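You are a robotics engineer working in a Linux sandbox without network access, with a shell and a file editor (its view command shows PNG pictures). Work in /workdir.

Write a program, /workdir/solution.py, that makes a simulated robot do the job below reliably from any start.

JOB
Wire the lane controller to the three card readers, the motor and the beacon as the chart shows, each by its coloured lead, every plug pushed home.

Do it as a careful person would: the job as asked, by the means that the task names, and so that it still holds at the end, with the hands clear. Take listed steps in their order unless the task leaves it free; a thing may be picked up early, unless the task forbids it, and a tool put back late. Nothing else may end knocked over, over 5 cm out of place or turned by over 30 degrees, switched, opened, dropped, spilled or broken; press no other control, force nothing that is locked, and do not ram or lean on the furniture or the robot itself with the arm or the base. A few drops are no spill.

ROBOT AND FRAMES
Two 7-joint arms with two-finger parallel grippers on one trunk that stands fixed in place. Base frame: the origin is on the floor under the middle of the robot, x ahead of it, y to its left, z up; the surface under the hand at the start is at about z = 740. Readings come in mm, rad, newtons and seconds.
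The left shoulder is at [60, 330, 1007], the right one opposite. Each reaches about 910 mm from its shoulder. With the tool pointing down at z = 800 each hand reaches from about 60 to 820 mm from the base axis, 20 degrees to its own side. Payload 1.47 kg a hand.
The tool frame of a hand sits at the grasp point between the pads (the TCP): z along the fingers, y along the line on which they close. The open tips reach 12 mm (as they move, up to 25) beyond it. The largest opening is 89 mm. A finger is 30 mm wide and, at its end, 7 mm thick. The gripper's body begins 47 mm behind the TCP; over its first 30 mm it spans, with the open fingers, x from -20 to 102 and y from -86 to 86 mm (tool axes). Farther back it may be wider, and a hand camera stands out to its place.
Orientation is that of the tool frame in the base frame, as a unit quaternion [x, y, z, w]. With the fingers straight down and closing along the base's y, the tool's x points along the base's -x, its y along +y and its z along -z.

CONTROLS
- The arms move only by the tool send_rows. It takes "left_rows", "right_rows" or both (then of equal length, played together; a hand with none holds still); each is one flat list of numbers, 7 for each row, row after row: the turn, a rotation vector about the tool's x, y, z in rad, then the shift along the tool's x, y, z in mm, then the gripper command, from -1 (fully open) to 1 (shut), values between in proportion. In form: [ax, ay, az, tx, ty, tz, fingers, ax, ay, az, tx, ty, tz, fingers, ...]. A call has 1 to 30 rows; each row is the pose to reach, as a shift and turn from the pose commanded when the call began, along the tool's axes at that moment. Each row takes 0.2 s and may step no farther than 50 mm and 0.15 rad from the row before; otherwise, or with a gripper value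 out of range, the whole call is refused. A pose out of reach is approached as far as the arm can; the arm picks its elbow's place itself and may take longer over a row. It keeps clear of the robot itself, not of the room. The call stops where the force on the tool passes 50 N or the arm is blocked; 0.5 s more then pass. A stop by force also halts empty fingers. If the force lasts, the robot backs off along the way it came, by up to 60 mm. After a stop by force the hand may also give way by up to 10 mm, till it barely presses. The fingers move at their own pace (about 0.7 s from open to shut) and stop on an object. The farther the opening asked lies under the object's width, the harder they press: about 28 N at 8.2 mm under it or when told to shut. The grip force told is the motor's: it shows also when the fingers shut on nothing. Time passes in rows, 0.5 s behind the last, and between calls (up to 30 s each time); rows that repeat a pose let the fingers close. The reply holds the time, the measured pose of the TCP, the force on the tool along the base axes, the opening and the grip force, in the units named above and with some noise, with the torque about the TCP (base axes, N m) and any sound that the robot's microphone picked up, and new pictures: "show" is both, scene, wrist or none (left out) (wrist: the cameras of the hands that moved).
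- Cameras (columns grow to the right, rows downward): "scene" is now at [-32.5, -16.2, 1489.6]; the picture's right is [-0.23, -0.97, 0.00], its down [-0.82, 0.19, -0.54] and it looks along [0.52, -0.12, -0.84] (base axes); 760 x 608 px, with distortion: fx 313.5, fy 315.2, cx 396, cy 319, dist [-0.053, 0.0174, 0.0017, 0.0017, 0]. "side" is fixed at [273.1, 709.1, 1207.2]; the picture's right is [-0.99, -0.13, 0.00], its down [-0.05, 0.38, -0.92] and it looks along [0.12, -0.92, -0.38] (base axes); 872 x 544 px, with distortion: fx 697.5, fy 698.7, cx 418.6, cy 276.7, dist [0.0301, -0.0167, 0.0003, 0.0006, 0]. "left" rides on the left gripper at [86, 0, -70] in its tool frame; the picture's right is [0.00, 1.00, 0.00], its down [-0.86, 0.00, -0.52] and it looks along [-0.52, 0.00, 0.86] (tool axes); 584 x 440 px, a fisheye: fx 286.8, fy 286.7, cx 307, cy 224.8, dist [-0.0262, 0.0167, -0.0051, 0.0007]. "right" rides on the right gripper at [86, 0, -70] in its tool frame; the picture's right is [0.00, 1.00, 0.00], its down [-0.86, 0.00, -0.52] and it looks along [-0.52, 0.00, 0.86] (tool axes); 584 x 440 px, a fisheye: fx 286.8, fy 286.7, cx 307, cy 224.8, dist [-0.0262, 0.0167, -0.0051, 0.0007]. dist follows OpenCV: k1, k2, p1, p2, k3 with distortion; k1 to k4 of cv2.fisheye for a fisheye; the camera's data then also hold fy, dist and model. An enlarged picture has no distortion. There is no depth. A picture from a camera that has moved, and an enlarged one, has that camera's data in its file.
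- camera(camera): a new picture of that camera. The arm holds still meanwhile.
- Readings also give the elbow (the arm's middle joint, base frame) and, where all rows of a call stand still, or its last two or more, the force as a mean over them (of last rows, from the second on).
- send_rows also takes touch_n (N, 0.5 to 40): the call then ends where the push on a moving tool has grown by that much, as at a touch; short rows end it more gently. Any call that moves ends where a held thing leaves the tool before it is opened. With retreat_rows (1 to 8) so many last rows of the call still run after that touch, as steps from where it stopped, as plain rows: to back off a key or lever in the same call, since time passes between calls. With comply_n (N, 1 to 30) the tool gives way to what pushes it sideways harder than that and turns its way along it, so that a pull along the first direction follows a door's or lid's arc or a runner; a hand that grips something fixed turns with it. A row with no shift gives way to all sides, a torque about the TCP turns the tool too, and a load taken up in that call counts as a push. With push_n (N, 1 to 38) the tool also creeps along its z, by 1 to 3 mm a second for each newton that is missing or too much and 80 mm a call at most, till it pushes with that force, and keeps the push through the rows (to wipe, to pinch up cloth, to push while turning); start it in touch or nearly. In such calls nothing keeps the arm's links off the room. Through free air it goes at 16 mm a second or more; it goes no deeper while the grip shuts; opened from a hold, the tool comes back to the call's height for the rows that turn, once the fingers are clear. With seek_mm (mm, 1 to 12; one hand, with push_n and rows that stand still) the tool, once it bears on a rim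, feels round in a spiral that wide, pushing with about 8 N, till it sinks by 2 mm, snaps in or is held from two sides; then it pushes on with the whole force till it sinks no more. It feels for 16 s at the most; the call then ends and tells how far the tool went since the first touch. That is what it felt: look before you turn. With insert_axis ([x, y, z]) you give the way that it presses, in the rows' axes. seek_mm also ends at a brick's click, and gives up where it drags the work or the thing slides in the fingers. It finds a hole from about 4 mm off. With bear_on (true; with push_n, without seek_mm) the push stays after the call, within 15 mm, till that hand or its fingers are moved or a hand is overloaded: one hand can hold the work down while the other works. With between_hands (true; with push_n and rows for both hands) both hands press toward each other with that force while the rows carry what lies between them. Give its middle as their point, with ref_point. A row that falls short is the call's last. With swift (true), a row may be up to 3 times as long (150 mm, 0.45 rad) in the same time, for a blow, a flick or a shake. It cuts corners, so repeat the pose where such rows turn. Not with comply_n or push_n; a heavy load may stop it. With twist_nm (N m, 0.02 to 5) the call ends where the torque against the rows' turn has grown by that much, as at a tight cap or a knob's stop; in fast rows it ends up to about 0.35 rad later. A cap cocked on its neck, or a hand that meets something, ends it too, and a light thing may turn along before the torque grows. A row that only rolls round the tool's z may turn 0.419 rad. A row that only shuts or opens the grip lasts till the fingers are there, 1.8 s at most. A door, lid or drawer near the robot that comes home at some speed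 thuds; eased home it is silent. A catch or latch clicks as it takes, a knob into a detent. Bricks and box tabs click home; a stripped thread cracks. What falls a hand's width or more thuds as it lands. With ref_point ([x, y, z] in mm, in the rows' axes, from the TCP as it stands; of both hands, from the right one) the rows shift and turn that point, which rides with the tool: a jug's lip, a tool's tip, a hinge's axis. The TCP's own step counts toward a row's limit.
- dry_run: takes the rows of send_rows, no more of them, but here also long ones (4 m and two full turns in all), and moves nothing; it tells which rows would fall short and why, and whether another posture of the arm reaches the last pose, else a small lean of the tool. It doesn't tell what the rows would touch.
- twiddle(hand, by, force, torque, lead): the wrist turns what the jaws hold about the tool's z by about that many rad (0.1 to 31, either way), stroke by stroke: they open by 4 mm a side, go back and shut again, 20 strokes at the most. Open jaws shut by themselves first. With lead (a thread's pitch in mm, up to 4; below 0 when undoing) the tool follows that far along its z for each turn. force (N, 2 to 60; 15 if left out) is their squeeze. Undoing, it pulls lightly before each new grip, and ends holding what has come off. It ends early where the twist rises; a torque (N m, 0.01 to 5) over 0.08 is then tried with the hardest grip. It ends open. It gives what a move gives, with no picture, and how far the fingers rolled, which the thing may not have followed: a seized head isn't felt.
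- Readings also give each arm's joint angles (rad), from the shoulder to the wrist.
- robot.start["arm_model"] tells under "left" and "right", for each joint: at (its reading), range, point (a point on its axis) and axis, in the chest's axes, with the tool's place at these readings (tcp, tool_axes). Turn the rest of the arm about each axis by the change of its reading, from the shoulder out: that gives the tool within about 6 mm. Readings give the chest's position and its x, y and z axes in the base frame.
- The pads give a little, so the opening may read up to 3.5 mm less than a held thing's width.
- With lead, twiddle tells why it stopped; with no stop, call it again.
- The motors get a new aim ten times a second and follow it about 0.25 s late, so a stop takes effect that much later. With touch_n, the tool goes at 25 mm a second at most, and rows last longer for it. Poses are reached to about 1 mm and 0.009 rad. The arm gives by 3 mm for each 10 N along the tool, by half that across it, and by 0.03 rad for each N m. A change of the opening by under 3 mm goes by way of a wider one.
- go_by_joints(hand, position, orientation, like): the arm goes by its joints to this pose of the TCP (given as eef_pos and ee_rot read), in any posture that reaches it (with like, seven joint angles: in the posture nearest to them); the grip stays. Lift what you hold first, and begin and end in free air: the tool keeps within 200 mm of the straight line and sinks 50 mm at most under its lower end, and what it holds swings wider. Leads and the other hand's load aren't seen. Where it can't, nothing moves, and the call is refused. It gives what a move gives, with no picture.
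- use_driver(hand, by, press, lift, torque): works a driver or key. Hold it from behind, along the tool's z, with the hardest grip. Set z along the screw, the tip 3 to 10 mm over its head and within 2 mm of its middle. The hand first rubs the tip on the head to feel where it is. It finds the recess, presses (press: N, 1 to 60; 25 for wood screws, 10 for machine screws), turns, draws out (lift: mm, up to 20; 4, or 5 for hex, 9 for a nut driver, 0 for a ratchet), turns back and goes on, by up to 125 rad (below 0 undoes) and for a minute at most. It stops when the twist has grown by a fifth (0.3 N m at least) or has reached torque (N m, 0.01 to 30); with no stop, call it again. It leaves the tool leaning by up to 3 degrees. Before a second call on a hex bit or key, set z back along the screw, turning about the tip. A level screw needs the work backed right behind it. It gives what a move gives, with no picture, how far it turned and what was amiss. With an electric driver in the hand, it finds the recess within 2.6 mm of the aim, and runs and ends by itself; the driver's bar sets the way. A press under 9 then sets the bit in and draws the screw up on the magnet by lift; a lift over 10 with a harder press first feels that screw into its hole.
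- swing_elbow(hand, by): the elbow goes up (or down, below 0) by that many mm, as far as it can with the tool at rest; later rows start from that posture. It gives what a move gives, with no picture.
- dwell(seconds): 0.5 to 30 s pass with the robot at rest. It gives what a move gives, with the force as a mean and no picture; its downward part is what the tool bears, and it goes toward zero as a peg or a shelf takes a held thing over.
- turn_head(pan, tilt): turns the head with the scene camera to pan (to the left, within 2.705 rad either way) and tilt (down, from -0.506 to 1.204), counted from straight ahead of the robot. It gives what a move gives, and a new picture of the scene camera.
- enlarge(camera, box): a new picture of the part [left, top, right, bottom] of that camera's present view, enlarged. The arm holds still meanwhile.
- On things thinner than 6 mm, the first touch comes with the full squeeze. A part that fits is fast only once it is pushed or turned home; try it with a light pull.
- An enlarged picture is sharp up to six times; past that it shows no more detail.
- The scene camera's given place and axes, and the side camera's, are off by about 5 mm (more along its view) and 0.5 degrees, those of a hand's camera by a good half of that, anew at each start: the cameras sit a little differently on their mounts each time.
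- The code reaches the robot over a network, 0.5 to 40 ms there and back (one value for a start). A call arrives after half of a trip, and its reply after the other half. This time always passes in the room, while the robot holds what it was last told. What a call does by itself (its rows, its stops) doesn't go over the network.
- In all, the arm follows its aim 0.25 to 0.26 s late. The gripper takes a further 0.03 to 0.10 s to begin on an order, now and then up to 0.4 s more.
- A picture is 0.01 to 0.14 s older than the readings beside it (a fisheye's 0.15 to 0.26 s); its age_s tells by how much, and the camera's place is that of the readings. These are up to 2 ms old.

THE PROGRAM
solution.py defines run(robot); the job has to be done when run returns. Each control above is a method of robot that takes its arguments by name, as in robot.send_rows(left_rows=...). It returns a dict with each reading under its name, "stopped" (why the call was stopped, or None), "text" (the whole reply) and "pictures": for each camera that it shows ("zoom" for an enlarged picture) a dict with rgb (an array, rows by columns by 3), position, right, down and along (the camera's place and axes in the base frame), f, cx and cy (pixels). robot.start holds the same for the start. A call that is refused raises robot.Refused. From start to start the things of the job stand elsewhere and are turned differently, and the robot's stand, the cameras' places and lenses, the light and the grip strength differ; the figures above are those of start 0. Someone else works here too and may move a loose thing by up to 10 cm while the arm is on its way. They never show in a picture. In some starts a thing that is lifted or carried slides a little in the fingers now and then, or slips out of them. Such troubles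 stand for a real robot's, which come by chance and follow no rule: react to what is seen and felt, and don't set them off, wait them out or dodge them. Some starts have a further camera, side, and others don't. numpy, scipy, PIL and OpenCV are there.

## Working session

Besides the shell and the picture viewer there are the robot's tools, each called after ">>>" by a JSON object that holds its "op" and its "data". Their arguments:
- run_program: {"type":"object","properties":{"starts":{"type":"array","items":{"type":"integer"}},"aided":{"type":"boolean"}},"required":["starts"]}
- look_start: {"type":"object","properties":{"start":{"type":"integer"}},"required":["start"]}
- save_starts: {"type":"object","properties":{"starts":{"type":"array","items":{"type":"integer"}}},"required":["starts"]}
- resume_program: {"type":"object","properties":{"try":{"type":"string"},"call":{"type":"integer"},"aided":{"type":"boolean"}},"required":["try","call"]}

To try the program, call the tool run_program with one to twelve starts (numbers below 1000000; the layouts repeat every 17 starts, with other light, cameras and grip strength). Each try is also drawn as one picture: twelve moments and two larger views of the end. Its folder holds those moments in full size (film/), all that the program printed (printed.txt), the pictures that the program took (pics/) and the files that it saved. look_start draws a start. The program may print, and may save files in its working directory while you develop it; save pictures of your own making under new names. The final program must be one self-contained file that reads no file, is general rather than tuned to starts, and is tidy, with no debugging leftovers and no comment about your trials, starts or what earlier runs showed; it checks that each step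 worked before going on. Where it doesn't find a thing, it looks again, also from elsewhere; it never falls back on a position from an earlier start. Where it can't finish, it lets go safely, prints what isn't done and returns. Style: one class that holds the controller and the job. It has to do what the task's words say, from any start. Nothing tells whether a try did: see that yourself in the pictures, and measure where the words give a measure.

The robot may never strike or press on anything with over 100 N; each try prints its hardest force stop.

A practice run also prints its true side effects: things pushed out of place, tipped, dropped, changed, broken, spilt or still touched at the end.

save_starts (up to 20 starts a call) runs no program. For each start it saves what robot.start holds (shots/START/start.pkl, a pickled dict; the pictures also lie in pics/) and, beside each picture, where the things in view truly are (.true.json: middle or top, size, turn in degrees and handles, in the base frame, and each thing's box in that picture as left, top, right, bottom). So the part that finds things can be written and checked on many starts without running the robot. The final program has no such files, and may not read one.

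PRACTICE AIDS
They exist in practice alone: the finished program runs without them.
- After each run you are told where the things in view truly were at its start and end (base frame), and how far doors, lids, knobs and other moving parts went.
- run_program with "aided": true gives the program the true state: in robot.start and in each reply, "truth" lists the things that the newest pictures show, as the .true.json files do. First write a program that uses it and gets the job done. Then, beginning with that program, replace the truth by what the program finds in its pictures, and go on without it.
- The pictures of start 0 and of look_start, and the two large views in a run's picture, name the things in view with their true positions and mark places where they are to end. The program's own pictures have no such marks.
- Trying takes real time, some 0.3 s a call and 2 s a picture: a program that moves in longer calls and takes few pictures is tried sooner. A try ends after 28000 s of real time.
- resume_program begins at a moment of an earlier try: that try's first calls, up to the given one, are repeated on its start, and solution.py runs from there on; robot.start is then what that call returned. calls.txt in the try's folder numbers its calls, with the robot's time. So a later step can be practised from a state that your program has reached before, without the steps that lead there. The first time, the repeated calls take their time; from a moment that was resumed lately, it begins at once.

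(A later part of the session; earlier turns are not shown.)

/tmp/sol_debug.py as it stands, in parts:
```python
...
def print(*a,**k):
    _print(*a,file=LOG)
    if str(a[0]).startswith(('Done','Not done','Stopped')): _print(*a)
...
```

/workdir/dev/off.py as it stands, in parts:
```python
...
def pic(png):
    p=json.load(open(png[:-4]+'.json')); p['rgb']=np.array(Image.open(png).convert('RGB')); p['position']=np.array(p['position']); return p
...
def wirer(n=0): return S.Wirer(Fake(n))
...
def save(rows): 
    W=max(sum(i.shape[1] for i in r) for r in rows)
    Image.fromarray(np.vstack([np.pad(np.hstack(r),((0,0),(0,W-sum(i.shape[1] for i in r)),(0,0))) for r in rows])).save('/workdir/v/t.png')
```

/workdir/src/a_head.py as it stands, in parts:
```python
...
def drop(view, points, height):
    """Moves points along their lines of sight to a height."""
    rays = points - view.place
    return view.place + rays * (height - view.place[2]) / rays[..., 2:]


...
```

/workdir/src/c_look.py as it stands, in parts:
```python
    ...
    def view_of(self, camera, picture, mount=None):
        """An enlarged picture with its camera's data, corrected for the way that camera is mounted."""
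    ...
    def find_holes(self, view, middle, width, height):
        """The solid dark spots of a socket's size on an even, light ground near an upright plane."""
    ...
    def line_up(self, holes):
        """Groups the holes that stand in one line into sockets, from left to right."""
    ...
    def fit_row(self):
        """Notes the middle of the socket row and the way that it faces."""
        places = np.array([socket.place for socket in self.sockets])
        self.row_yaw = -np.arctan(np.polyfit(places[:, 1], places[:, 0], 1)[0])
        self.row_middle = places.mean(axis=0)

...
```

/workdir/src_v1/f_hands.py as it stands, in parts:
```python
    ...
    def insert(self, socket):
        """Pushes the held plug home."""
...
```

```bash
cd /workdir && rm -f v/t.png; python3 - <<'EOF'
import sys; sys.path.insert(0,'dev')
from steps import *
run='022_start1003'; w=wirer(1003)
P=[pic(p) for p in sorted(glob.glob(f'runs/{run}/pics/*_zoom.png'))]
holes=[]
for p,side in zip(P[:3],(350,-70,-490)): holes+=w.find_holes(w.view_of('scene',p),np.array([650,side,780.]),650,440)
w.sockets=w.line_up(holes); w.fit_row()
for s in w.sockets: print(s.kind,s.place,len(s.sightings))
ims=[]
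for p in P[3:]:
    v=w.view_of('left',p); d=v.axes[:,2]; mid=v.place+d*(w.row_middle[0]-v.place[0])/d[0]; mid[2]=780
    H=w.find_holes(v,mid,420,130)
    print(v.place.round(),[(h.kind[0],*np.round(S.drop(v,h.place,780)[:2],0).tolist()) for h in sorted(H,key=lambda h:-h.place[1]) if h.place[2]<815])
    ims.append(cv2.resize(v.rgb,(380,380)))
save([ims[i:i+5] for i in range(0,len(ims),5)])
EOF
```

```text
flat [550.29 223.66 780.  ] 1
flat [550.08 144.64 780.  ] 2
flat [549.84  65.7  780.  ] 1
flat [549.54 -31.29 780.  ] 1
flat [549.44 -76.61 780.  ] 1
flat [ 549.31 -122.18  780.  ] 1
round [ 549.19 -167.75  780.  ] 1
round [ 549.03 -213.27  780.  ] 2
round [ 548.63 -330.26  780.  ] 1
round [ 548.29 -449.36  780.  ] 1
[418. 108. 967.] [('f', 562.0, 229.0), ('f', 562.0, 150.0), ('f', 561.0, 72.0)]
[468.  -4. 948.] [('f', 564.0, 70.0), ('f', 563.0, -27.0), ('f', 563.0, -72.0), ('f', 562.0, -117.0), ('r', 562.0, -162.0), ('r', 562.0, -207.0)]
[383. -58. 940.] [('f', 562.0, -27.0), ('f', 562.0, -73.0), ('f', 561.0, -118.0), ('r', 561.0, -163.0), ('r', 560.0, -208.0)]
[ 454. -108.  940.] [('f', 562.0, 68.0), ('f', 562.0, -28.0), ('f', 561.0, -74.0), ('f', 561.0, -119.0), ('r', 561.0, -164.0), ('r', 560.0, -209.0)]
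[ 467. -196.  950.] [('f', 566.0, -27.0), ('f', 566.0, -73.0), ('f', 565.0, -119.0), ('r', 565.0, -165.0), ('r', 565.0, -211.0)]
[457. -90. 941.] [('f', 566.0, -28.0), ('f', 565.0, -74.0), ('f', 566.0, -120.0), ('r', 565.0, -166.0), ('r', 565.0, -212.0)]
[ 409.  104. 1003.] [('f', 562.0, 229.0), ('f', 562.0, 150.0), ('f', 561.0, 71.0)]
[466.  16. 979.] [('f', 564.0, 70.0), ('f', 563.0, -26.0), ('f', 563.0, -72.0), ('f', 563.0, -117.0), ('r', 562.0, -162.0)]
[367. -54. 972.] [('f', 563.0, -27.0), ('f', 562.0, -73.0), ('f', 562.0, -118.0), ('r', 561.0, -163.0), ('r', 561.0, -208.0)]
[ 452. -114.  973.] [('f', 562.0, -28.0), ('f', 562.0, -74.0), ('f', 561.0, -119.0), ('r', 561.0, -164.0), ('r', 561.0, -209.0)]
[ 469. -208.  980.] [('f', 565.0, -27.0), ('f', 565.0, -73.0), ('f', 565.0, -119.0), ('r', 565.0, -165.0), ('r', 565.0, -210.0)]
[451. -79. 975.] [('f', 566.0, -28.0), ('f', 566.0, -74.0), ('f', 566.0, -120.0), ('r', 566.0, -166.0), ('r', 566.0, -211.0)]
[ 383.   94. 1042.] [('f', 562.0, 230.0), ('f', 562.0, 150.0), ('f', 561.0, 71.0)]
[ 450.   31. 1014.] [('f', 564.0, 71.0), ('f', 563.0, -26.0), ('f', 563.0, -72.0), ('f', 563.0, -117.0), ('r', 562.0, -162.0)]
[ 334.  -48. 1003.] [('f', 562.0, -27.0), ('f', 562.0, -73.0), ('f', 561.0, -118.0), ('r', 561.0, -163.0)]
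[ 431. -122. 1009.] [('f', 562.0, -28.0), ('f', 562.0, -74.0), ('f', 562.0, -119.0), ('r', 561.0, -165.0), ('r', 561.0, -210.0)]
[ 451. -226. 1013.] [('f', 566.0, -27.0), ('f', 566.0, -73.0), ('f', 565.0, -119.0), ('r', 565.0, -165.0), ('r', 565.0, -211.0)]
[ 434.  -71. 1006.] [('f', 566.0, -28.0), ('f', 566.0, -74.0), ('f', 566.0, -120.0), ('r', 566.0, -166.0), ('r', 566.0, -212.0)]
```

View /workdir/v/t.png

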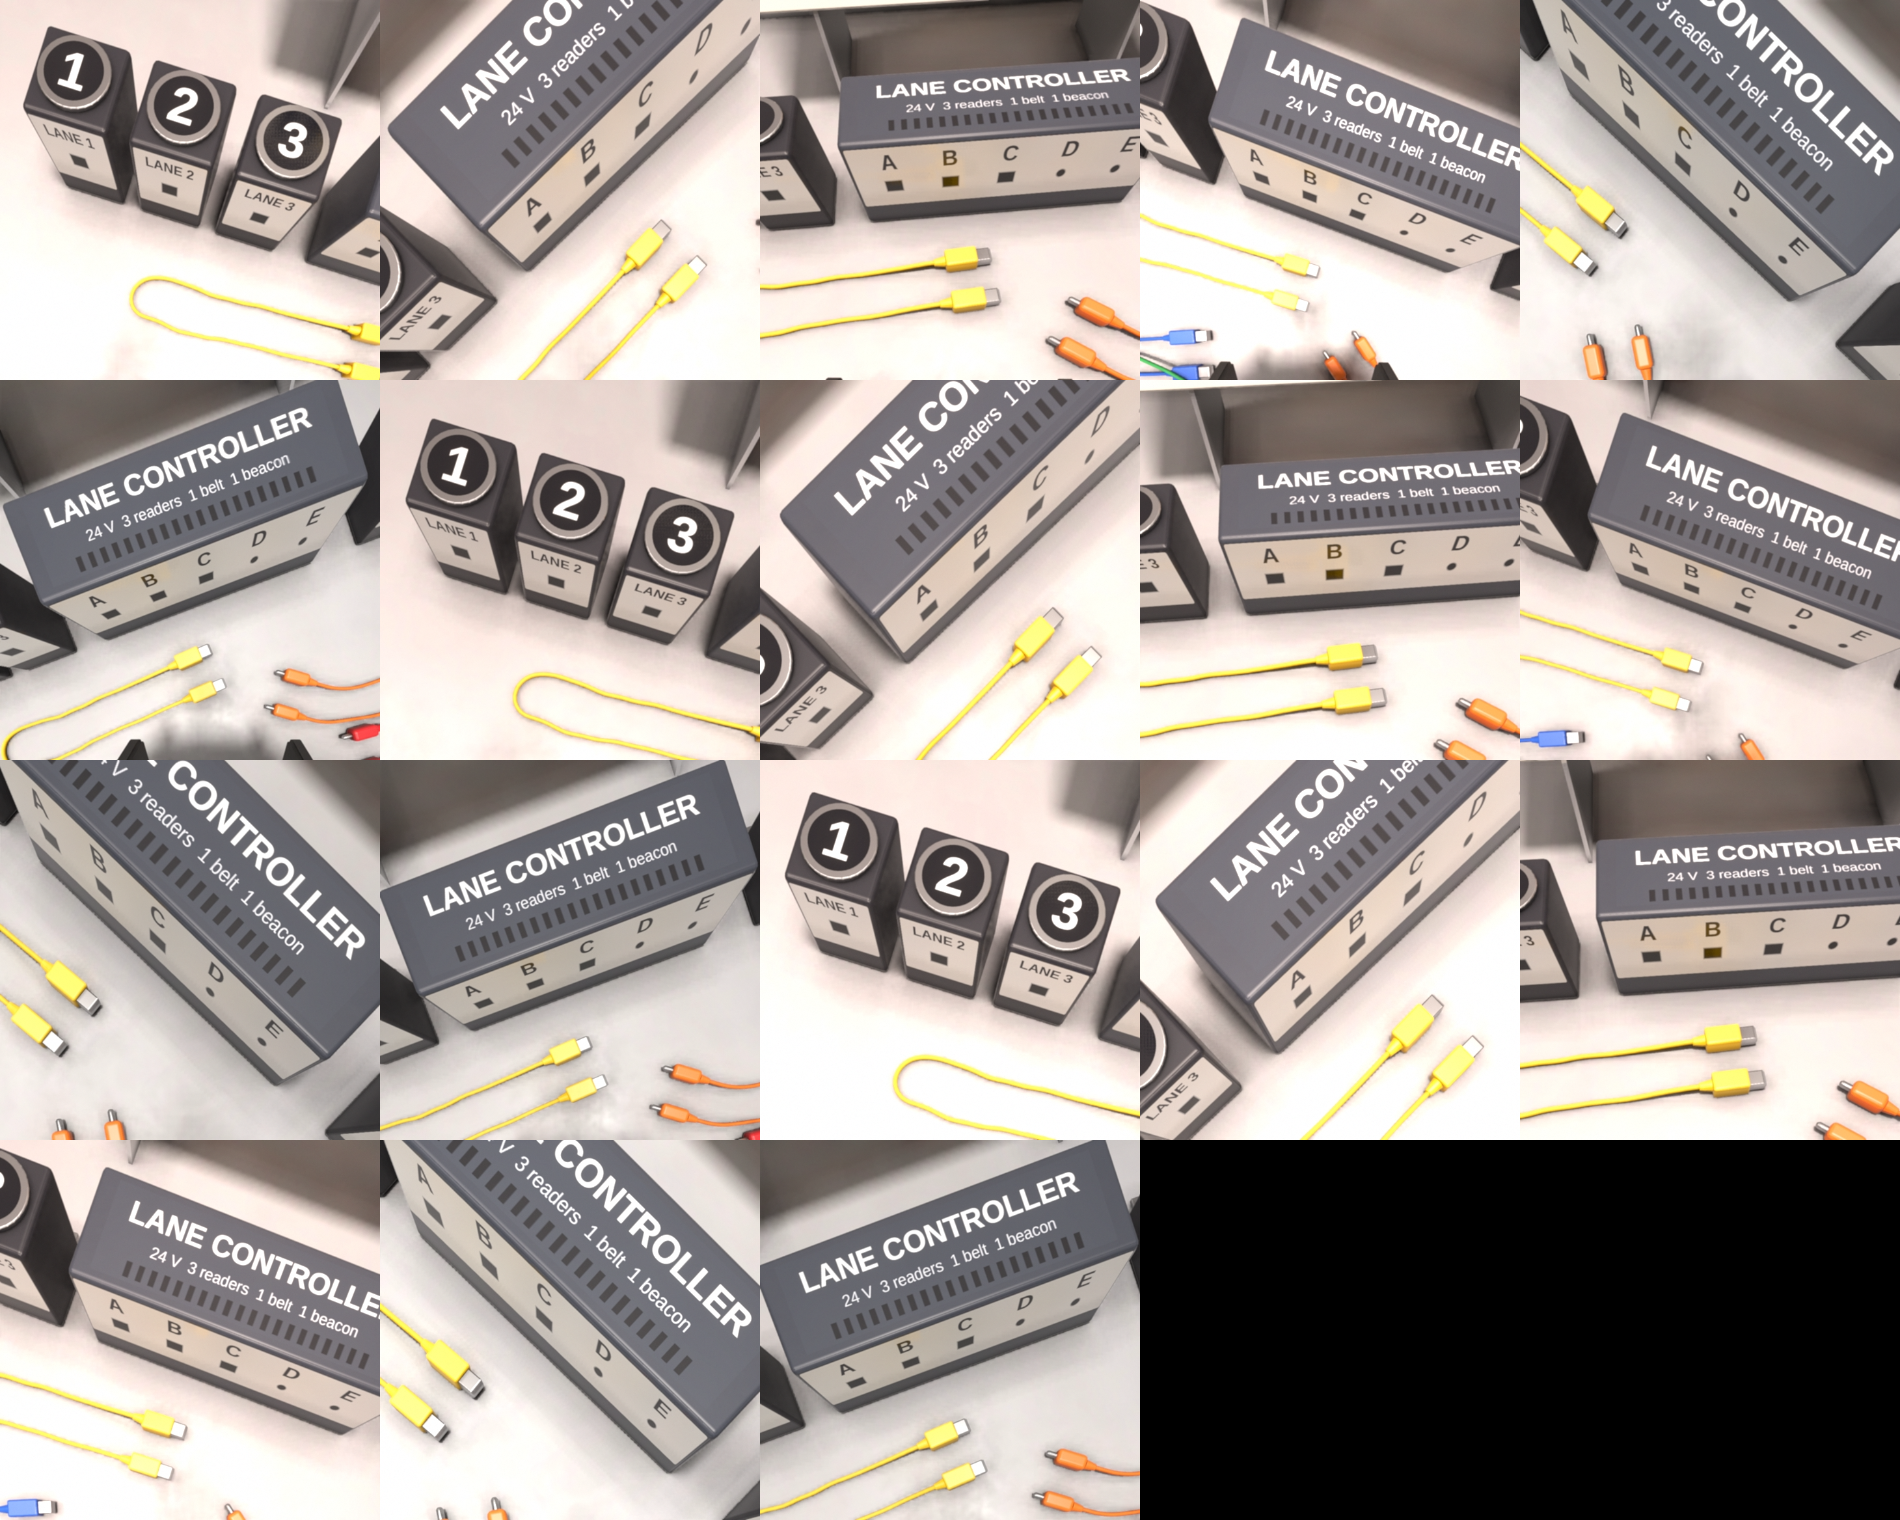

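```bash
cd /workdir && wc -l src/*.py && cat src/a_head.py src/b_motion.py
```

```text
  219 src/a_head.py
  148 src/b_motion.py
  187 src/c_look.py
   48 src/d_chart.py
  134 src/e_plugs.py
  190 src/f_hands.py
  239 src/g_job.py
   75 src/z_debug.py
   60 src/z_exp.py
    4 src/z_final.py
   44 src/z_test1.py
 1348 total
"""Wires the lane controller to the readers, the motor and the beacon as the chart shows.

The robot measures the sockets, reads the chart, and then goes step by step: it looks over the
table, wires the handiest plug or tows one by its lead to where it can be taken, and looks again,
till every plug is seen to be home.

Lengths are in mm and angles in rad. A hand pose is [x, y, z, yaw, lean, roll]: at zero angles the
fingers point down and close along y; lean tips them toward the heading yaw, and roll turns the
hand about that heading. A plug pose is [x, y, z, yaw, pitch, roll] of the middle of its body.
"""
from contextlib import suppress
from functools import cache
from itertools import combinations, islice, permutations, product
from types import SimpleNamespace as Record

import cv2
import numpy as np
from scipy.optimize import least_squares, linear_sum_assignment
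from scipy.spatial.distance import cdist
from scipy.spatial.transform import Rotation

HANDS = ("left", "right")
SIDE = {"left": 1, "right": -1}
UP = np.array([0.0, 0.0, 1.0])
TABLE = 740.0
TRANSIT = TABLE + 165
FULL_OPENING = 88.7
WORK_OPENING = 24.0
FINGER_LENGTH = 24.5
FINGER_HALF_WIDTH = 15.0

SOCKET_COUNT = 10
SOCKET_HEIGHT = 40.0
HOLES = {"flat": (13.4, 9.4), "round": (6.8, 6.8)}
PLUGS = {"flat": Record(body=(14.0, 8.0, 7.0), rounding=2.0, pin=(13.0, 6.0, 4.0)),
         "round": Record(body=(14.0, 7.0, 7.0), rounding=4.2, pin=(10.0, 2.7, 2.7))}
RELIEF_LENGTH = 10.0
LEAD_REACH = 440
HUES = {"red": 358, "orange": 22, "yellow": 50, "green": 138, "blue": 222}

# How far each value of a plug's pose may be off a first guess, by the way that the plug is borne.
LYING = np.array([8, 8, 0, 0.3, 0, 0])
PROPPED = np.array([8, 8, 4, 0.3, 0.15, 0])
HELD = np.array([8, 8, 0, 0.3, 0.15, 0])

TRACE_STEP = 6
MOST_STEPS = 45


class Trouble(Exception):
    """A step didn't work out."""


def unit(vector):
    return vector / np.linalg.norm(vector, axis=-1, keepdims=True)


def wrap(angle):
    return (angle + np.pi) % (2 * np.pi) - np.pi


def heading(yaw):
    return np.stack([np.cos(yaw), np.sin(yaw), np.zeros_like(yaw)], axis=-1)


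def shifted(pose, way):
    return np.concatenate([pose[:3] + way, pose[3:]])


def raised(pose, rise):
    return shifted(pose, rise * UP)


def apart(one, other):
    return np.linalg.norm(one[:3] - other[:3])


def gaps(points, others):
    """The level distance from each of some points to the nearest of some others."""
    points = np.asarray(points)
    nearest = cdist(points[..., :2].reshape(-1, 2), np.asarray(others)[:, :2]).min(axis=1, initial=1000)
    return nearest.reshape(points.shape[:-1])


def footprint(place, yaw, alongs, acrosses):
    """A level table of points round a place: the points, and how far each is along and across a heading."""
    along, across = np.meshgrid(alongs, acrosses)
    return place + along[..., None] * heading(yaw) + across[..., None] * heading(yaw + np.pi / 2), along, across


def tool_axes(pose):
    """The tool's axes, as columns, at a hand pose."""
    yaw, lean, roll = pose[3:]
    return Rotation.from_euler("ZXY", [yaw, roll + np.pi, lean]).as_matrix()


@cache
def gripper_outline():
    """Points on the outside of a gripper and its camera, in the tool's axes."""
    half = WORK_OPENING / 2
    profile = np.array([[15, half + 7, 24.5], [15, half + 8, 17], [15, half + 14, 15], [15, half + 17, -15],
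                        [10, half + 51, -42], [28, 52, -47], [40, 42, -150]])
    side = np.vstack([np.linspace(one, other, 6) for one, other in zip(profile, profile[1:])])
    camera = list(product((72, 90, 108), (-15, 15), (-66,)))
    return np.vstack([side * [x, y, 1] for x, y in product((-1, 1), repeat=2)] + [camera])


def plug_axes(pose):
    """A plug's axes, as columns: toward its pin, to its left and up."""
    return Rotation.from_euler("ZYX", pose[3:]).as_matrix()


@cache
def plug_parts(kind):
    """The corners of a plug's body, strain relief and pin, in its own axes."""
    shape = PLUGS[kind]
    signs = np.array(list(product((-1, 1), repeat=3)))
    bulges = unit(np.array(list(product((0, 1), repeat=3))[1:]))
    body = np.vstack([signs * (shape.body - shape.rounding * (1 - bulge)) for bulge in bulges])
    ring = np.array([[0, np.cos(angle), np.sin(angle)] for angle in np.arange(8) * np.pi / 4])
    relief = np.vstack([ring * 4.0 - [shape.body[0], 0, 0], ring * 2.6 - [shape.body[0] + RELIEF_LENGTH, 0, 0]])
    pin = np.array(list(product((shape.body[0], shape.body[0] + shape.pin[0]), (-1, 1), (-1, 1)))) * [1, *shape.pin[1:]]
    return body, relief, pin


def inside(corners, pixels, blur):
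    """How far each pixel is inside the convex outline of some corners, from 0 to 1."""
    outline = corners[cv2.convexHull(corners.astype(np.float32), returnPoints=False)[:, 0]]
    normals = unit((np.roll(outline, -1, axis=0) - outline)[:, ::-1] * [1, -1] + 1e-12)
    beyond = (pixels @ normals.T - (outline * normals).sum(axis=1)).max(axis=1)
    return 0.5 - 0.5 * np.tanh(beyond / blur)


def project(view, points):
    """Where points of the base frame lie in an enlarged picture."""
    local = (points - view.place) @ view.axes
    return view.centre + view.f * local[..., :2] / np.maximum(local[..., 2:], 1e-3)


def drop(view, points, height):
    """Moves points along their lines of sight to a height."""
    rays = points - view.place
    return view.place + rays * (height - view.place[2]) / rays[..., 2:]


def sheet(middle, right, down, width, height, grain):
    """A plane grid round a point; its frame takes [column, row, 1] to the base frame."""
    corner = middle - right * width / 2 - down * height / 2
    return Record(frame=np.column_stack([right * grain, down * grain, corner]), grain=grain,
                  size=(int(width / grain), int(height / grain)))


def on_sheet(grid, cells):
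    """The points of the base frame at some columns and rows of a grid."""
    return cells @ grid.frame[:, :2].T + grid.frame[:, 2]


def flatten(view, image, grid):
    """An image of that view as it falls on a plane grid."""
    lens = np.array([[view.f, 0, view.centre[0]], [0, view.f, view.centre[1]], [0, 0, 1]])
    warp = lens @ view.axes.T @ (grid.frame - np.outer(view.place, [0, 0, 1]))
    return cv2.warpPerspective(image, warp, grid.size, flags=cv2.WARP_INVERSE_MAP | cv2.INTER_LINEAR)


def blobs(mask, least=5, most=np.inf):
    """Yields the columns and rows of each connected part of a mask, unless it meets the border."""
    count, labels, stats, _ = cv2.connectedComponentsWithStats(mask.astype(np.uint8))
    for label in range(1, count):
        left, top, width, height, area = stats[label]
        if least < area < most and 0 < left < mask.shape[1] - width and 0 < top < mask.shape[0] - height:
            rows, columns = np.nonzero(labels[top:top + height, left:left + width] == label)
            yield np.column_stack([columns + left, rows + top])


def colours(rgb):
    """For each lead's colour, how surely each pixel shows it, from 0 to 1.

    A sheen pales a colour, so a pale patch near a strong one counts in full. Glare turns orange to
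    yellow as well, so pale yellow in the midst of orange counts as orange.
    """
    some = rgb[::4, ::4].reshape(-1, 3)
    ground = np.median(some[some.sum(axis=1) >= np.median(some.sum(axis=1))], axis=0)
    hue, saturation, value = cv2.split(cv2.cvtColor((rgb / ground).astype(np.float32), cv2.COLOR_RGB2HSV))
    glare = rgb.max(axis=2) > 248
    strength = (np.clip((saturation - np.where(glare, 0.12, 0.22)) / 0.2, 0, 1)
                * np.clip((saturation * value - 0.06) / 0.08, 0, 1)).astype(np.float32)
    offsets = np.abs((np.arange(361) - np.reshape(list(HUES.values()), (-1, 1)) + 180) % 360 - 180)
    nearest = np.where(offsets.min(axis=0) < 35, offsets.argmin(axis=0), -1)[hue.astype(int)]
    pale = (cv2.erode(saturation, np.ones((7, 7))) > 0.14) & (value > 0.7)
    shares = {}
    for index, colour in enumerate(HUES):
        near = cv2.blur(strength * (nearest == index) * (saturation > 0.45), (81, 81)) > 0.02
        shares[colour] = np.maximum(strength, pale & near) * (nearest == index)
    amid_orange = cv2.blur((shares["orange"] - shares["yellow"]) * saturation ** 4, (41, 41)) > 0
    paled = shares["yellow"] * (glare & amid_orange & (saturation < 0.5))
    return {**shares, "orange": shares["orange"] + paled, "yellow": shares["yellow"] - paled}


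def lettering(grey):
    """The light lettering that stands free in a picture, in a standard size."""
    grey = cv2.normalize(grey, None, 0, 255, cv2.NORM_MINMAX, cv2.CV_8U)
    level, _ = cv2.threshold(grey, 0, 255, cv2.THRESH_OTSU)
    letters = list(blobs(grey > level, 25))
    if not letters:
        return np.zeros((24, 120), np.float32)
    tallest = max(np.ptp(letter[:, 1]) for letter in letters)
    left, top, width, height = cv2.boundingRect(
        np.vstack([letter for letter in letters if np.ptp(letter[:, 1]) > 0.6 * tallest]).astype(np.int32))
    word = cv2.resize(grey[top:top + height, left:left + width].astype(np.float32), (120, 24))
    return cv2.GaussianBlur(word, (0, 0), 1.5)


def alike(word, other):
    """How like two letterings are, up to 1; their ends, where a number stands, count for half."""
    if not (word.any() and other.any()):
        return 0.0
    return np.mean([cv2.matchTemplate(word[:, first:], other[:, first:], cv2.TM_CCOEFF_NORMED) for first in (0, 98)])


class Wirer:
    """Controls the robot and does the job."""

    def __init__(self, robot):
        self.robot = robot
        self.reading = robot.start
        self.opening = dict.fromkeys(HANDS, FULL_OPENING)
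        self.lenses = dict(robot.start["pictures"])
        self.mounts = {camera: np.zeros(6) for camera in ("scene", *HANDS)}
        self.shoulders = {hand: np.add(robot.start["chest position"], robot.start["arm_model"][hand]["point"][0])
                          for hand in HANDS}
        self.eyes = {}
        for hand in HANDS:
            place, axes = self.tool(hand)
            lens = self.lenses[hand]
            self.eyes[hand] = ((lens["position"] - place) @ axes, axes.T @ self.axes_of(lens))
        self.parked = set()
        self.row_yaw, self.row_middle = 0.0, None
        self.sockets = []
        self.wiring = {}
        self.overview = []
        self.held = None
        self.setbacks = []
        self.standing = []

    # ---- Moving

    def call(self, control, **arguments):
        """Uses a control of the robot and keeps its readings."""
        reply = getattr(self.robot, control)(**arguments)
        self.reading = {**self.reading, **reply}
        return reply

    def tool(self, hand):
        """The measured place and axes of a tool."""
        return (np.array(self.reading[f"{hand}_eef_pos"], float),
                Rotation.from_quat(self.reading[f"{hand}_ee_rot"]).as_matrix())

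    def bearing(self, hand, place):
        """The heading from a shoulder to a place; the wrist turns half a turn either way from it."""
        way = place[:2] - self.shoulders[hand][:2]
        return np.arctan2(way[1], way[0])

    def unwound(self, hand, pose):
        """The same pose with its yaw within the wrist's range."""
        pose = np.array(pose, float)
        bearing = self.bearing(hand, pose)
        pose[3] = bearing + wrap(pose[3] - bearing)
        return pose

    def pose(self, hand):
        """The measured pose of a hand."""
        place, axes = self.tool(hand)
        yaw, roll, lean = Rotation.from_matrix(axes * [1, -1, -1]).as_euler("ZXY")
        return self.unwound(hand, [*place, yaw, -lean, roll])

    def reaches(self, hand, pose):
        """Whether a pose is well within the reach of an arm and the range of its wrist."""
        along = tool_axes(pose)[:, 2]
        way = pose[:3] - 247 * along - self.shoulders[hand]
        stretch = np.hypot(way @ along, np.linalg.norm(np.cross(way, along)) - 76)
        return 170 < stretch < 632 and abs(wrap(pose[3] - self.bearing(hand, pose))) < 2.85

    def rows(self, hand, poses):
        """The rows that lead from the measured pose through some poses."""
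        place, axes = self.tool(hand)
        fingers = 1 - 2 * self.opening[hand] / FULL_OPENING
        rows = [[*Rotation.from_matrix(axes.T @ tool_axes(pose)).as_rotvec(), *((pose[:3] - place) @ axes), fingers]
                for pose in poses]
        return {f"{hand}_rows": np.ravel(rows).tolist()}

    def move(self, hand, *goals, step=35.0, turn=0.12, rest=2, **options):
        """Moves a hand along straight lines through some poses. False if it was stopped or fell short."""
        self.parked.discard(hand)
        path = [self.pose(hand)]
        for goal in goals:
            change = self.unwound(hand, goal) - path[-1]
            count = int(max(np.linalg.norm(change[:3]) / step, np.abs(change[3:]).sum() / turn)) + 1
            path.extend(path[-1] + np.outer(np.arange(1, count + 1) / count, change))
        path = path[1:] + path[-1:] * rest
        for part in np.array_split(path, -(-len(path) // 28)):
            stopped = self.call("send_rows", **self.rows(hand, part), **options)["stopped"]
            miss = self.pose(hand) - part[-1]
            if stopped or np.linalg.norm(miss[:3]) > 8 or np.abs(wrap(miss[3:])).max() > 0.05:
                return False
        return True

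    def reach(self, hand, *goals, **options):
        """Moves a hand through some poses and makes sure that it got there."""
        if not self.move(hand, *goals, **options):
            raise Trouble(f"the {hand} hand {'was stopped' if self.reading['stopped'] else 'fell short'}")

    def ease(self, hand, *goals):
        """Takes a hand gently and exactly through some poses nearby, unless something is in the way."""
        *way, goal = goals
        if self.move(hand, *way, raised(goal, 1), step=4, touch_n=5) or self.pose(hand)[2] < goal[2] + 2:
            self.move(hand, goal)
        if apart(self.pose(hand), goal) > 2.5 or np.linalg.norm(self.reading[f"{hand}_force"]) > 7:
            raise Trouble(f"the {hand} hand met something")

    def set_fingers(self, hand, opening):
        """Opens or shuts a hand and gives the opening that it then has."""
        self.opening[hand] = opening
        self.move(hand, self.pose(hand), rest=3)
        return self.reading[f"{hand}_width"]

    def swing(self, hand, pose):
        """Takes a hand by its joints to a pose in free air, with the elbow up, where it keeps off the walls."""
        self.parked.discard(hand)
        bearing = self.bearing(hand, pose)
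        self.call("go_by_joints", hand=hand, position=pose[:3].tolist(),
                  orientation=Rotation.from_matrix(tool_axes(pose)).as_quat().tolist(),
                  like=[-SIDE[hand] * bearing, 0.2, 0, 1.6, 0, 1.3, SIDE[hand] * wrap(pose[3] - bearing)])

    def travel(self, hand, pose):
        """Lifts an empty hand and takes it to a pose high over the table, in stages if it can't in one."""
        here = self.pose(hand)
        if here[2] < TRANSIT - 15:
            self.move(hand, raised(here, 30), self.over(hand, here), rest=0)
        for stages in (1, 2, 4):
            with suppress(self.robot.Refused):
                for stage in np.linspace(self.pose(hand), self.unwound(hand, pose), stages + 1)[1:]:
                    self.swing(hand, stage)
                return
        self.move(hand, pose)

    def over(self, hand, pose):
        """Where a hand travels to and from a pose: higher, and a little toward its shoulder."""
        return shifted(pose, max(TRANSIT - pose[2], 0) * UP - 30 * heading(self.bearing(hand, pose)))

    def park(self, hand):
        """Takes an empty hand up and to its own side, out of the scene camera's view."""
        if hand not in self.parked:
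            self.travel(hand, np.array([300, SIDE[hand] * 460, TABLE + 280, 0, 0, 0]))
            self.parked.add(hand)

    def stand_clear(self):
        """Parks both hands."""
        for hand in HANDS:
            self.park(hand)

    def approach(self, hand, pose):
        """Brings an empty hand to a pose above the table, with the other one out of its way."""
        self.park(HANDS[1 - HANDS.index(hand)])
        here = self.pose(hand)
        if apart(here, pose) > 140 or np.abs(wrap(here[3:] - pose[3:])).max() > 0.3:
            self.travel(hand, self.over(hand, pose))
        self.reach(hand, pose, rest=3)
```

```bash
cd /workdir && cat src/c_look.py
```

```text
    # ---- Looking

    @staticmethod
    def axes_of(picture):
        """A camera's axes, as columns: right, down and along its view."""
        return Rotation.from_matrix(np.transpose([picture[name] for name in ("right", "down", "along")])).as_matrix()

    def view_of(self, camera, picture, mount=None):
        """An enlarged picture with its camera's data, corrected for the way that camera is mounted."""
        mount = self.mounts[camera] if mount is None else mount
        axes = self.axes_of(picture)
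        return Record(camera=camera, picture=picture, rgb=picture["rgb"], shares={}, f=picture["f"],
                      centre=np.array([picture["cx"], picture["cy"]]) - 0.5,
                      place=picture["position"] + axes @ mount[:3],
                      axes=axes @ Rotation.from_rotvec(mount[3:]).as_matrix())

    def look(self, camera, points):
        """Takes an enlarged picture that just holds some points."""
        lens = self.lenses[camera]
        if camera in HANDS:
            place, axes = self.tool(camera)
            place, axes = place + axes @ self.eyes[camera][0], axes @ self.eyes[camera][1]
        else:
            place, axes = lens["position"], self.axes_of(lens)
        local = (np.reshape(points, (-1, 3)) - place) @ axes
        off_axis = np.arccos(unit(local)[:, 2:])
        radius = off_axis if lens.get("model") == "fisheye" else np.tan(off_axis)
        radius = radius * (1 + lens.get("dist", [0])[0] * radius ** 2)
        pixels = [lens["cx"], lens["cy"]] + lens["f"] * radius * unit(local[:, :2] + 1e-9)
        size = np.array(lens["rgb"].shape[1::-1])
        low = np.clip(pixels.min(axis=0), 0, size - 40)
        high = np.clip(pixels.max(axis=0), low + 40, size)
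        reply = self.call("enlarge", camera=camera, box=[int(edge) for edge in (*low, *high)])
        return self.view_of(camera, reply["pictures"]["zoom"])

    def turn_head(self, target):
        """Turns the scene camera toward a point."""
        way = target - self.lenses["scene"]["position"]
        reply = self.call("turn_head", pan=float(np.arctan2(way[1], way[0])),
                          tilt=float(np.arctan2(-way[2], np.hypot(way[0], way[1]))))
        self.lenses["scene"] = reply["pictures"]["scene"]

    @property
    def row_axes(self):
        """The ways into the sockets, along their row to the left, and up, as rows."""
        return np.array([heading(self.row_yaw), heading(self.row_yaw + np.pi / 2), UP])

    def around(self, point, depths, sides, heights):
        """The corners of a block, given in the axes of the socket row from a point."""
        return point + np.array(list(product(depths, sides, heights))) @ self.row_axes

    def depth(self, points):
        """How far points lie beyond the sockets' faces; below zero in front of them."""
        return (points - self.row_middle) @ self.row_axes[0]

    def side(self, points):
        """How far points lie to the left of the middle of the socket row."""
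        return (points - self.row_middle) @ self.row_axes[1]

    # ---- Sockets

    def front(self, view, middle, width, height, grain):
        """The upright plane through a point as seen from the front: its grid and its grey values."""
        grid = sheet(middle, -self.row_axes[1], -UP, width, height, grain)
        return grid, flatten(view, view.rgb.mean(axis=2, dtype=np.float32), grid)

    def find_holes(self, view, middle, width, height):
        """The solid dark spots of a socket's size on an even, light ground near an upright plane."""
        grid, grey = self.front(view, middle, width, height, 0.4)
        grey = cv2.GaussianBlur(grey, (0, 0), 1.0)
        ground = cv2.morphologyEx(grey.astype(np.uint8), cv2.MORPH_CLOSE, np.ones((45, 45), np.uint8))
        spots = []
        for share in (0.7, 0.62, 0.54, 0.46, 0.38):
            for blob in blobs(grey < share * ground, 70, 1700):
                extent = (np.ptp(blob, axis=0) + 1) * grid.grain
                misfit, kind = min((np.abs(np.log(extent / size)).max(), kind) for kind, size in HOLES.items())
                low, high = np.maximum(blob.min(axis=0) - 9, 0), blob.max(axis=0) + 10
                patch = grey[low[1]:high[1], low[0]:high[0]]
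                rim = np.concatenate([patch[0], patch[-1], patch[:, 0], patch[:, -1]])
                dark = np.percentile(grey[blob[:, 1], blob[:, 0]], 30)
                if (misfit < 0.35 and dark < min(0.65 * np.median(rim), 0.8 * np.percentile(rim, 10))
                        and len(blob) > 0.95 * cv2.contourArea(cv2.convexHull(blob))):
                    spots.append((misfit, kind, on_sheet(grid, blob.mean(axis=0))))
        holes = []
        for _, kind, place in sorted(spots, key=lambda spot: spot[0]):
            if all(np.linalg.norm(place - hole.place) > 6 for hole in holes):
                holes.append(Record(kind=kind, place=place, view=view, pixel=project(view, place)))
        return holes

    def line_up(self, holes):
        """Groups the holes that stand in one line into sockets, from left to right."""
        places = np.array([drop(hole.view, hole.place, TABLE + SOCKET_HEIGHT) for hole in holes])
        best = []
        for one, other in combinations(places, 2):
            if abs(one[1] - other[1]) < 100 + abs(one[0] - other[0]):
                continue
            members = np.flatnonzero(np.abs((places - one) @ np.cross(unit(other - one), UP)) < 5)
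            sockets = []
            for index in sorted(members, key=lambda member: -places[member, 1]):
                if not sockets or np.linalg.norm(sockets[-1].place - places[index]) > 30:
                    sockets.append(Record(kind=holes[index].kind, place=places[index], sightings=[],
                                          pushed=False, wired=False, home=None))
                sockets[-1].sightings.append(holes[index])
            best = max(best, sockets, key=len)
        return best

    def find_sockets(self):
        """Finds the row of sockets with the scene camera; looks closer and wider if some are missing."""
        holes = []
        for depths, sides, span in (([650], [350, -70, -490], 250),
                                    ([550, 750], [560, 280, 0, -280, -560], 170),
                                    ([400, 620, 840], [700, 420, 140, -140, -420, -700], 170)):
            for depth, side in product(depths, sides):
                middle = np.array([depth, side, TABLE + SOCKET_HEIGHT])
                if len(depths) > 1:
                    self.turn_head(middle)
                view = self.look("scene", self.around(middle, [-140, 140], [-span, span], [0]))
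                holes += self.find_holes(view, middle, 2.6 * span, 440)
            self.sockets = self.line_up(holes)
            if len(self.sockets) == SOCKET_COUNT:
                self.fit_row()
                return
        raise Trouble(f"{len(self.sockets)} sockets were found instead of {SOCKET_COUNT}")

    def fit_row(self):
        """Notes the middle of the socket row and the way that it faces."""
        places = np.array([socket.place for socket in self.sockets])
        self.row_yaw = -np.arctan(np.polyfit(places[:, 1], places[:, 0], 1)[0])
        self.row_middle = places.mean(axis=0)

    def sight_holes(self, hand, aim, yaw, lean, slope, distance):
        """The holes that a hand's camera sees round a point, from a given direction."""
        pose = np.array([0, 0, 0, self.row_yaw + yaw, lean, 0])
        sight = heading(pose[3]) * np.sin(slope) - UP * np.cos(slope)
        pose[:3] = aim - distance * sight - tool_axes(pose) @ self.eyes[hand][0]
        if not self.reaches(hand, pose):
            return []
        self.approach(hand, pose)
        return self.find_holes(self.look(hand, self.around(aim, [0], [-125, 125], [-30, 35])), aim, 360, 130)

    def note_holes(self, holes):
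        """Adds holes to the sightings of the sockets that they match, if the whole row is shifted to suit most."""
        pairs = [(hole, socket, way) for hole, socket in product(holes, self.sockets) if hole.kind == socket.kind
                 and np.linalg.norm(way := drop(hole.view, hole.place, socket.place[2]) - socket.place) < 70]
        agreeing = ([pair for pair in pairs if apart(pair[2], shift) < 14] for _, _, shift in pairs)
        for hole, socket, _ in max(agreeing, key=len, default=[]):
            socket.sightings.append(hole)

    def adjust(self):
        """Fits the cameras' mounts and the sockets, in a nearly straight row, to all sightings together."""
        cameras = list(self.mounts)
        doubt = np.ravel([[5, 5, 8, 0.009, 0.009, 0.009]] + [[2.5, 2.5, 4, 0.005, 0.005, 0.005]] * 2)
        sightings = [(index, hole) for index, socket in enumerate(self.sockets) for hole in socket.sightings]
        views = {id(hole.view): hole.view for _, hole in sightings}
        rough = np.ravel([socket.place for socket in self.sockets])

        def misses(values):
            mounts, places = dict(zip(cameras, values[:18].reshape(3, 6))), values[18:].reshape(-1, 3)
            moved = {key: self.view_of(view.camera, view.picture, mounts[view.camera]) for key, view in views.items()}
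            pixels = [project(moved[id(hole.view)], places[index]) - hole.pixel for index, hole in sightings]
            kinks = np.diff(np.diff(places[:, ::2], axis=0) / np.diff(places[:, 1:2], axis=0), axis=0)
            return np.concatenate([np.ravel(pixels) / 0.4, values[:18] / doubt, np.ravel(kinks) / 0.01,
                                   places[:, 2] - TABLE - SOCKET_HEIGHT])

        fit = least_squares(misses, np.concatenate([np.zeros(18), rough]), loss="soft_l1", f_scale=2.0, x_scale="jac")
        self.mounts = dict(zip(cameras, fit.x[:18].reshape(3, 6)))
        for socket, place in zip(self.sockets, fit.x[18:].reshape(-1, 3)):
            socket.place = place
        self.fit_row()

    def measure_sockets(self):
        """Measures the sockets with both hands' cameras, which calibrates all three cameras as well."""
        for farther in (1, 1.2, 1.4):
            holes = []
            for hand in HANDS:
                row = [socket.place for socket in self.sockets[::SIDE[hand]]]
                outer, inner = (row[0] + row[2]) / 2, row[4]
                for aim, yaw, lean, slope, distance in (
                        (outer, 0.3, 0.55, 0.62, 230), (outer, -0.45, 0.85, 0.85, 235), (inner, -0.75, 0.5, 0.58, 200),
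                        (inner, -0.1, 0.85, 0.8, 230), (inner, 0.35, 0.5, 0.55, 190)):
                    with suppress(Trouble):
                        holes += self.sight_holes(hand, aim, SIDE[hand] * yaw, lean, slope, distance * farther)
            self.note_holes(holes)
            self.adjust()
            if all(any(hole.view.camera in HANDS for hole in socket.sightings) for socket in self.sockets):
                return
        raise Trouble("the hands' cameras didn't see every socket")
```

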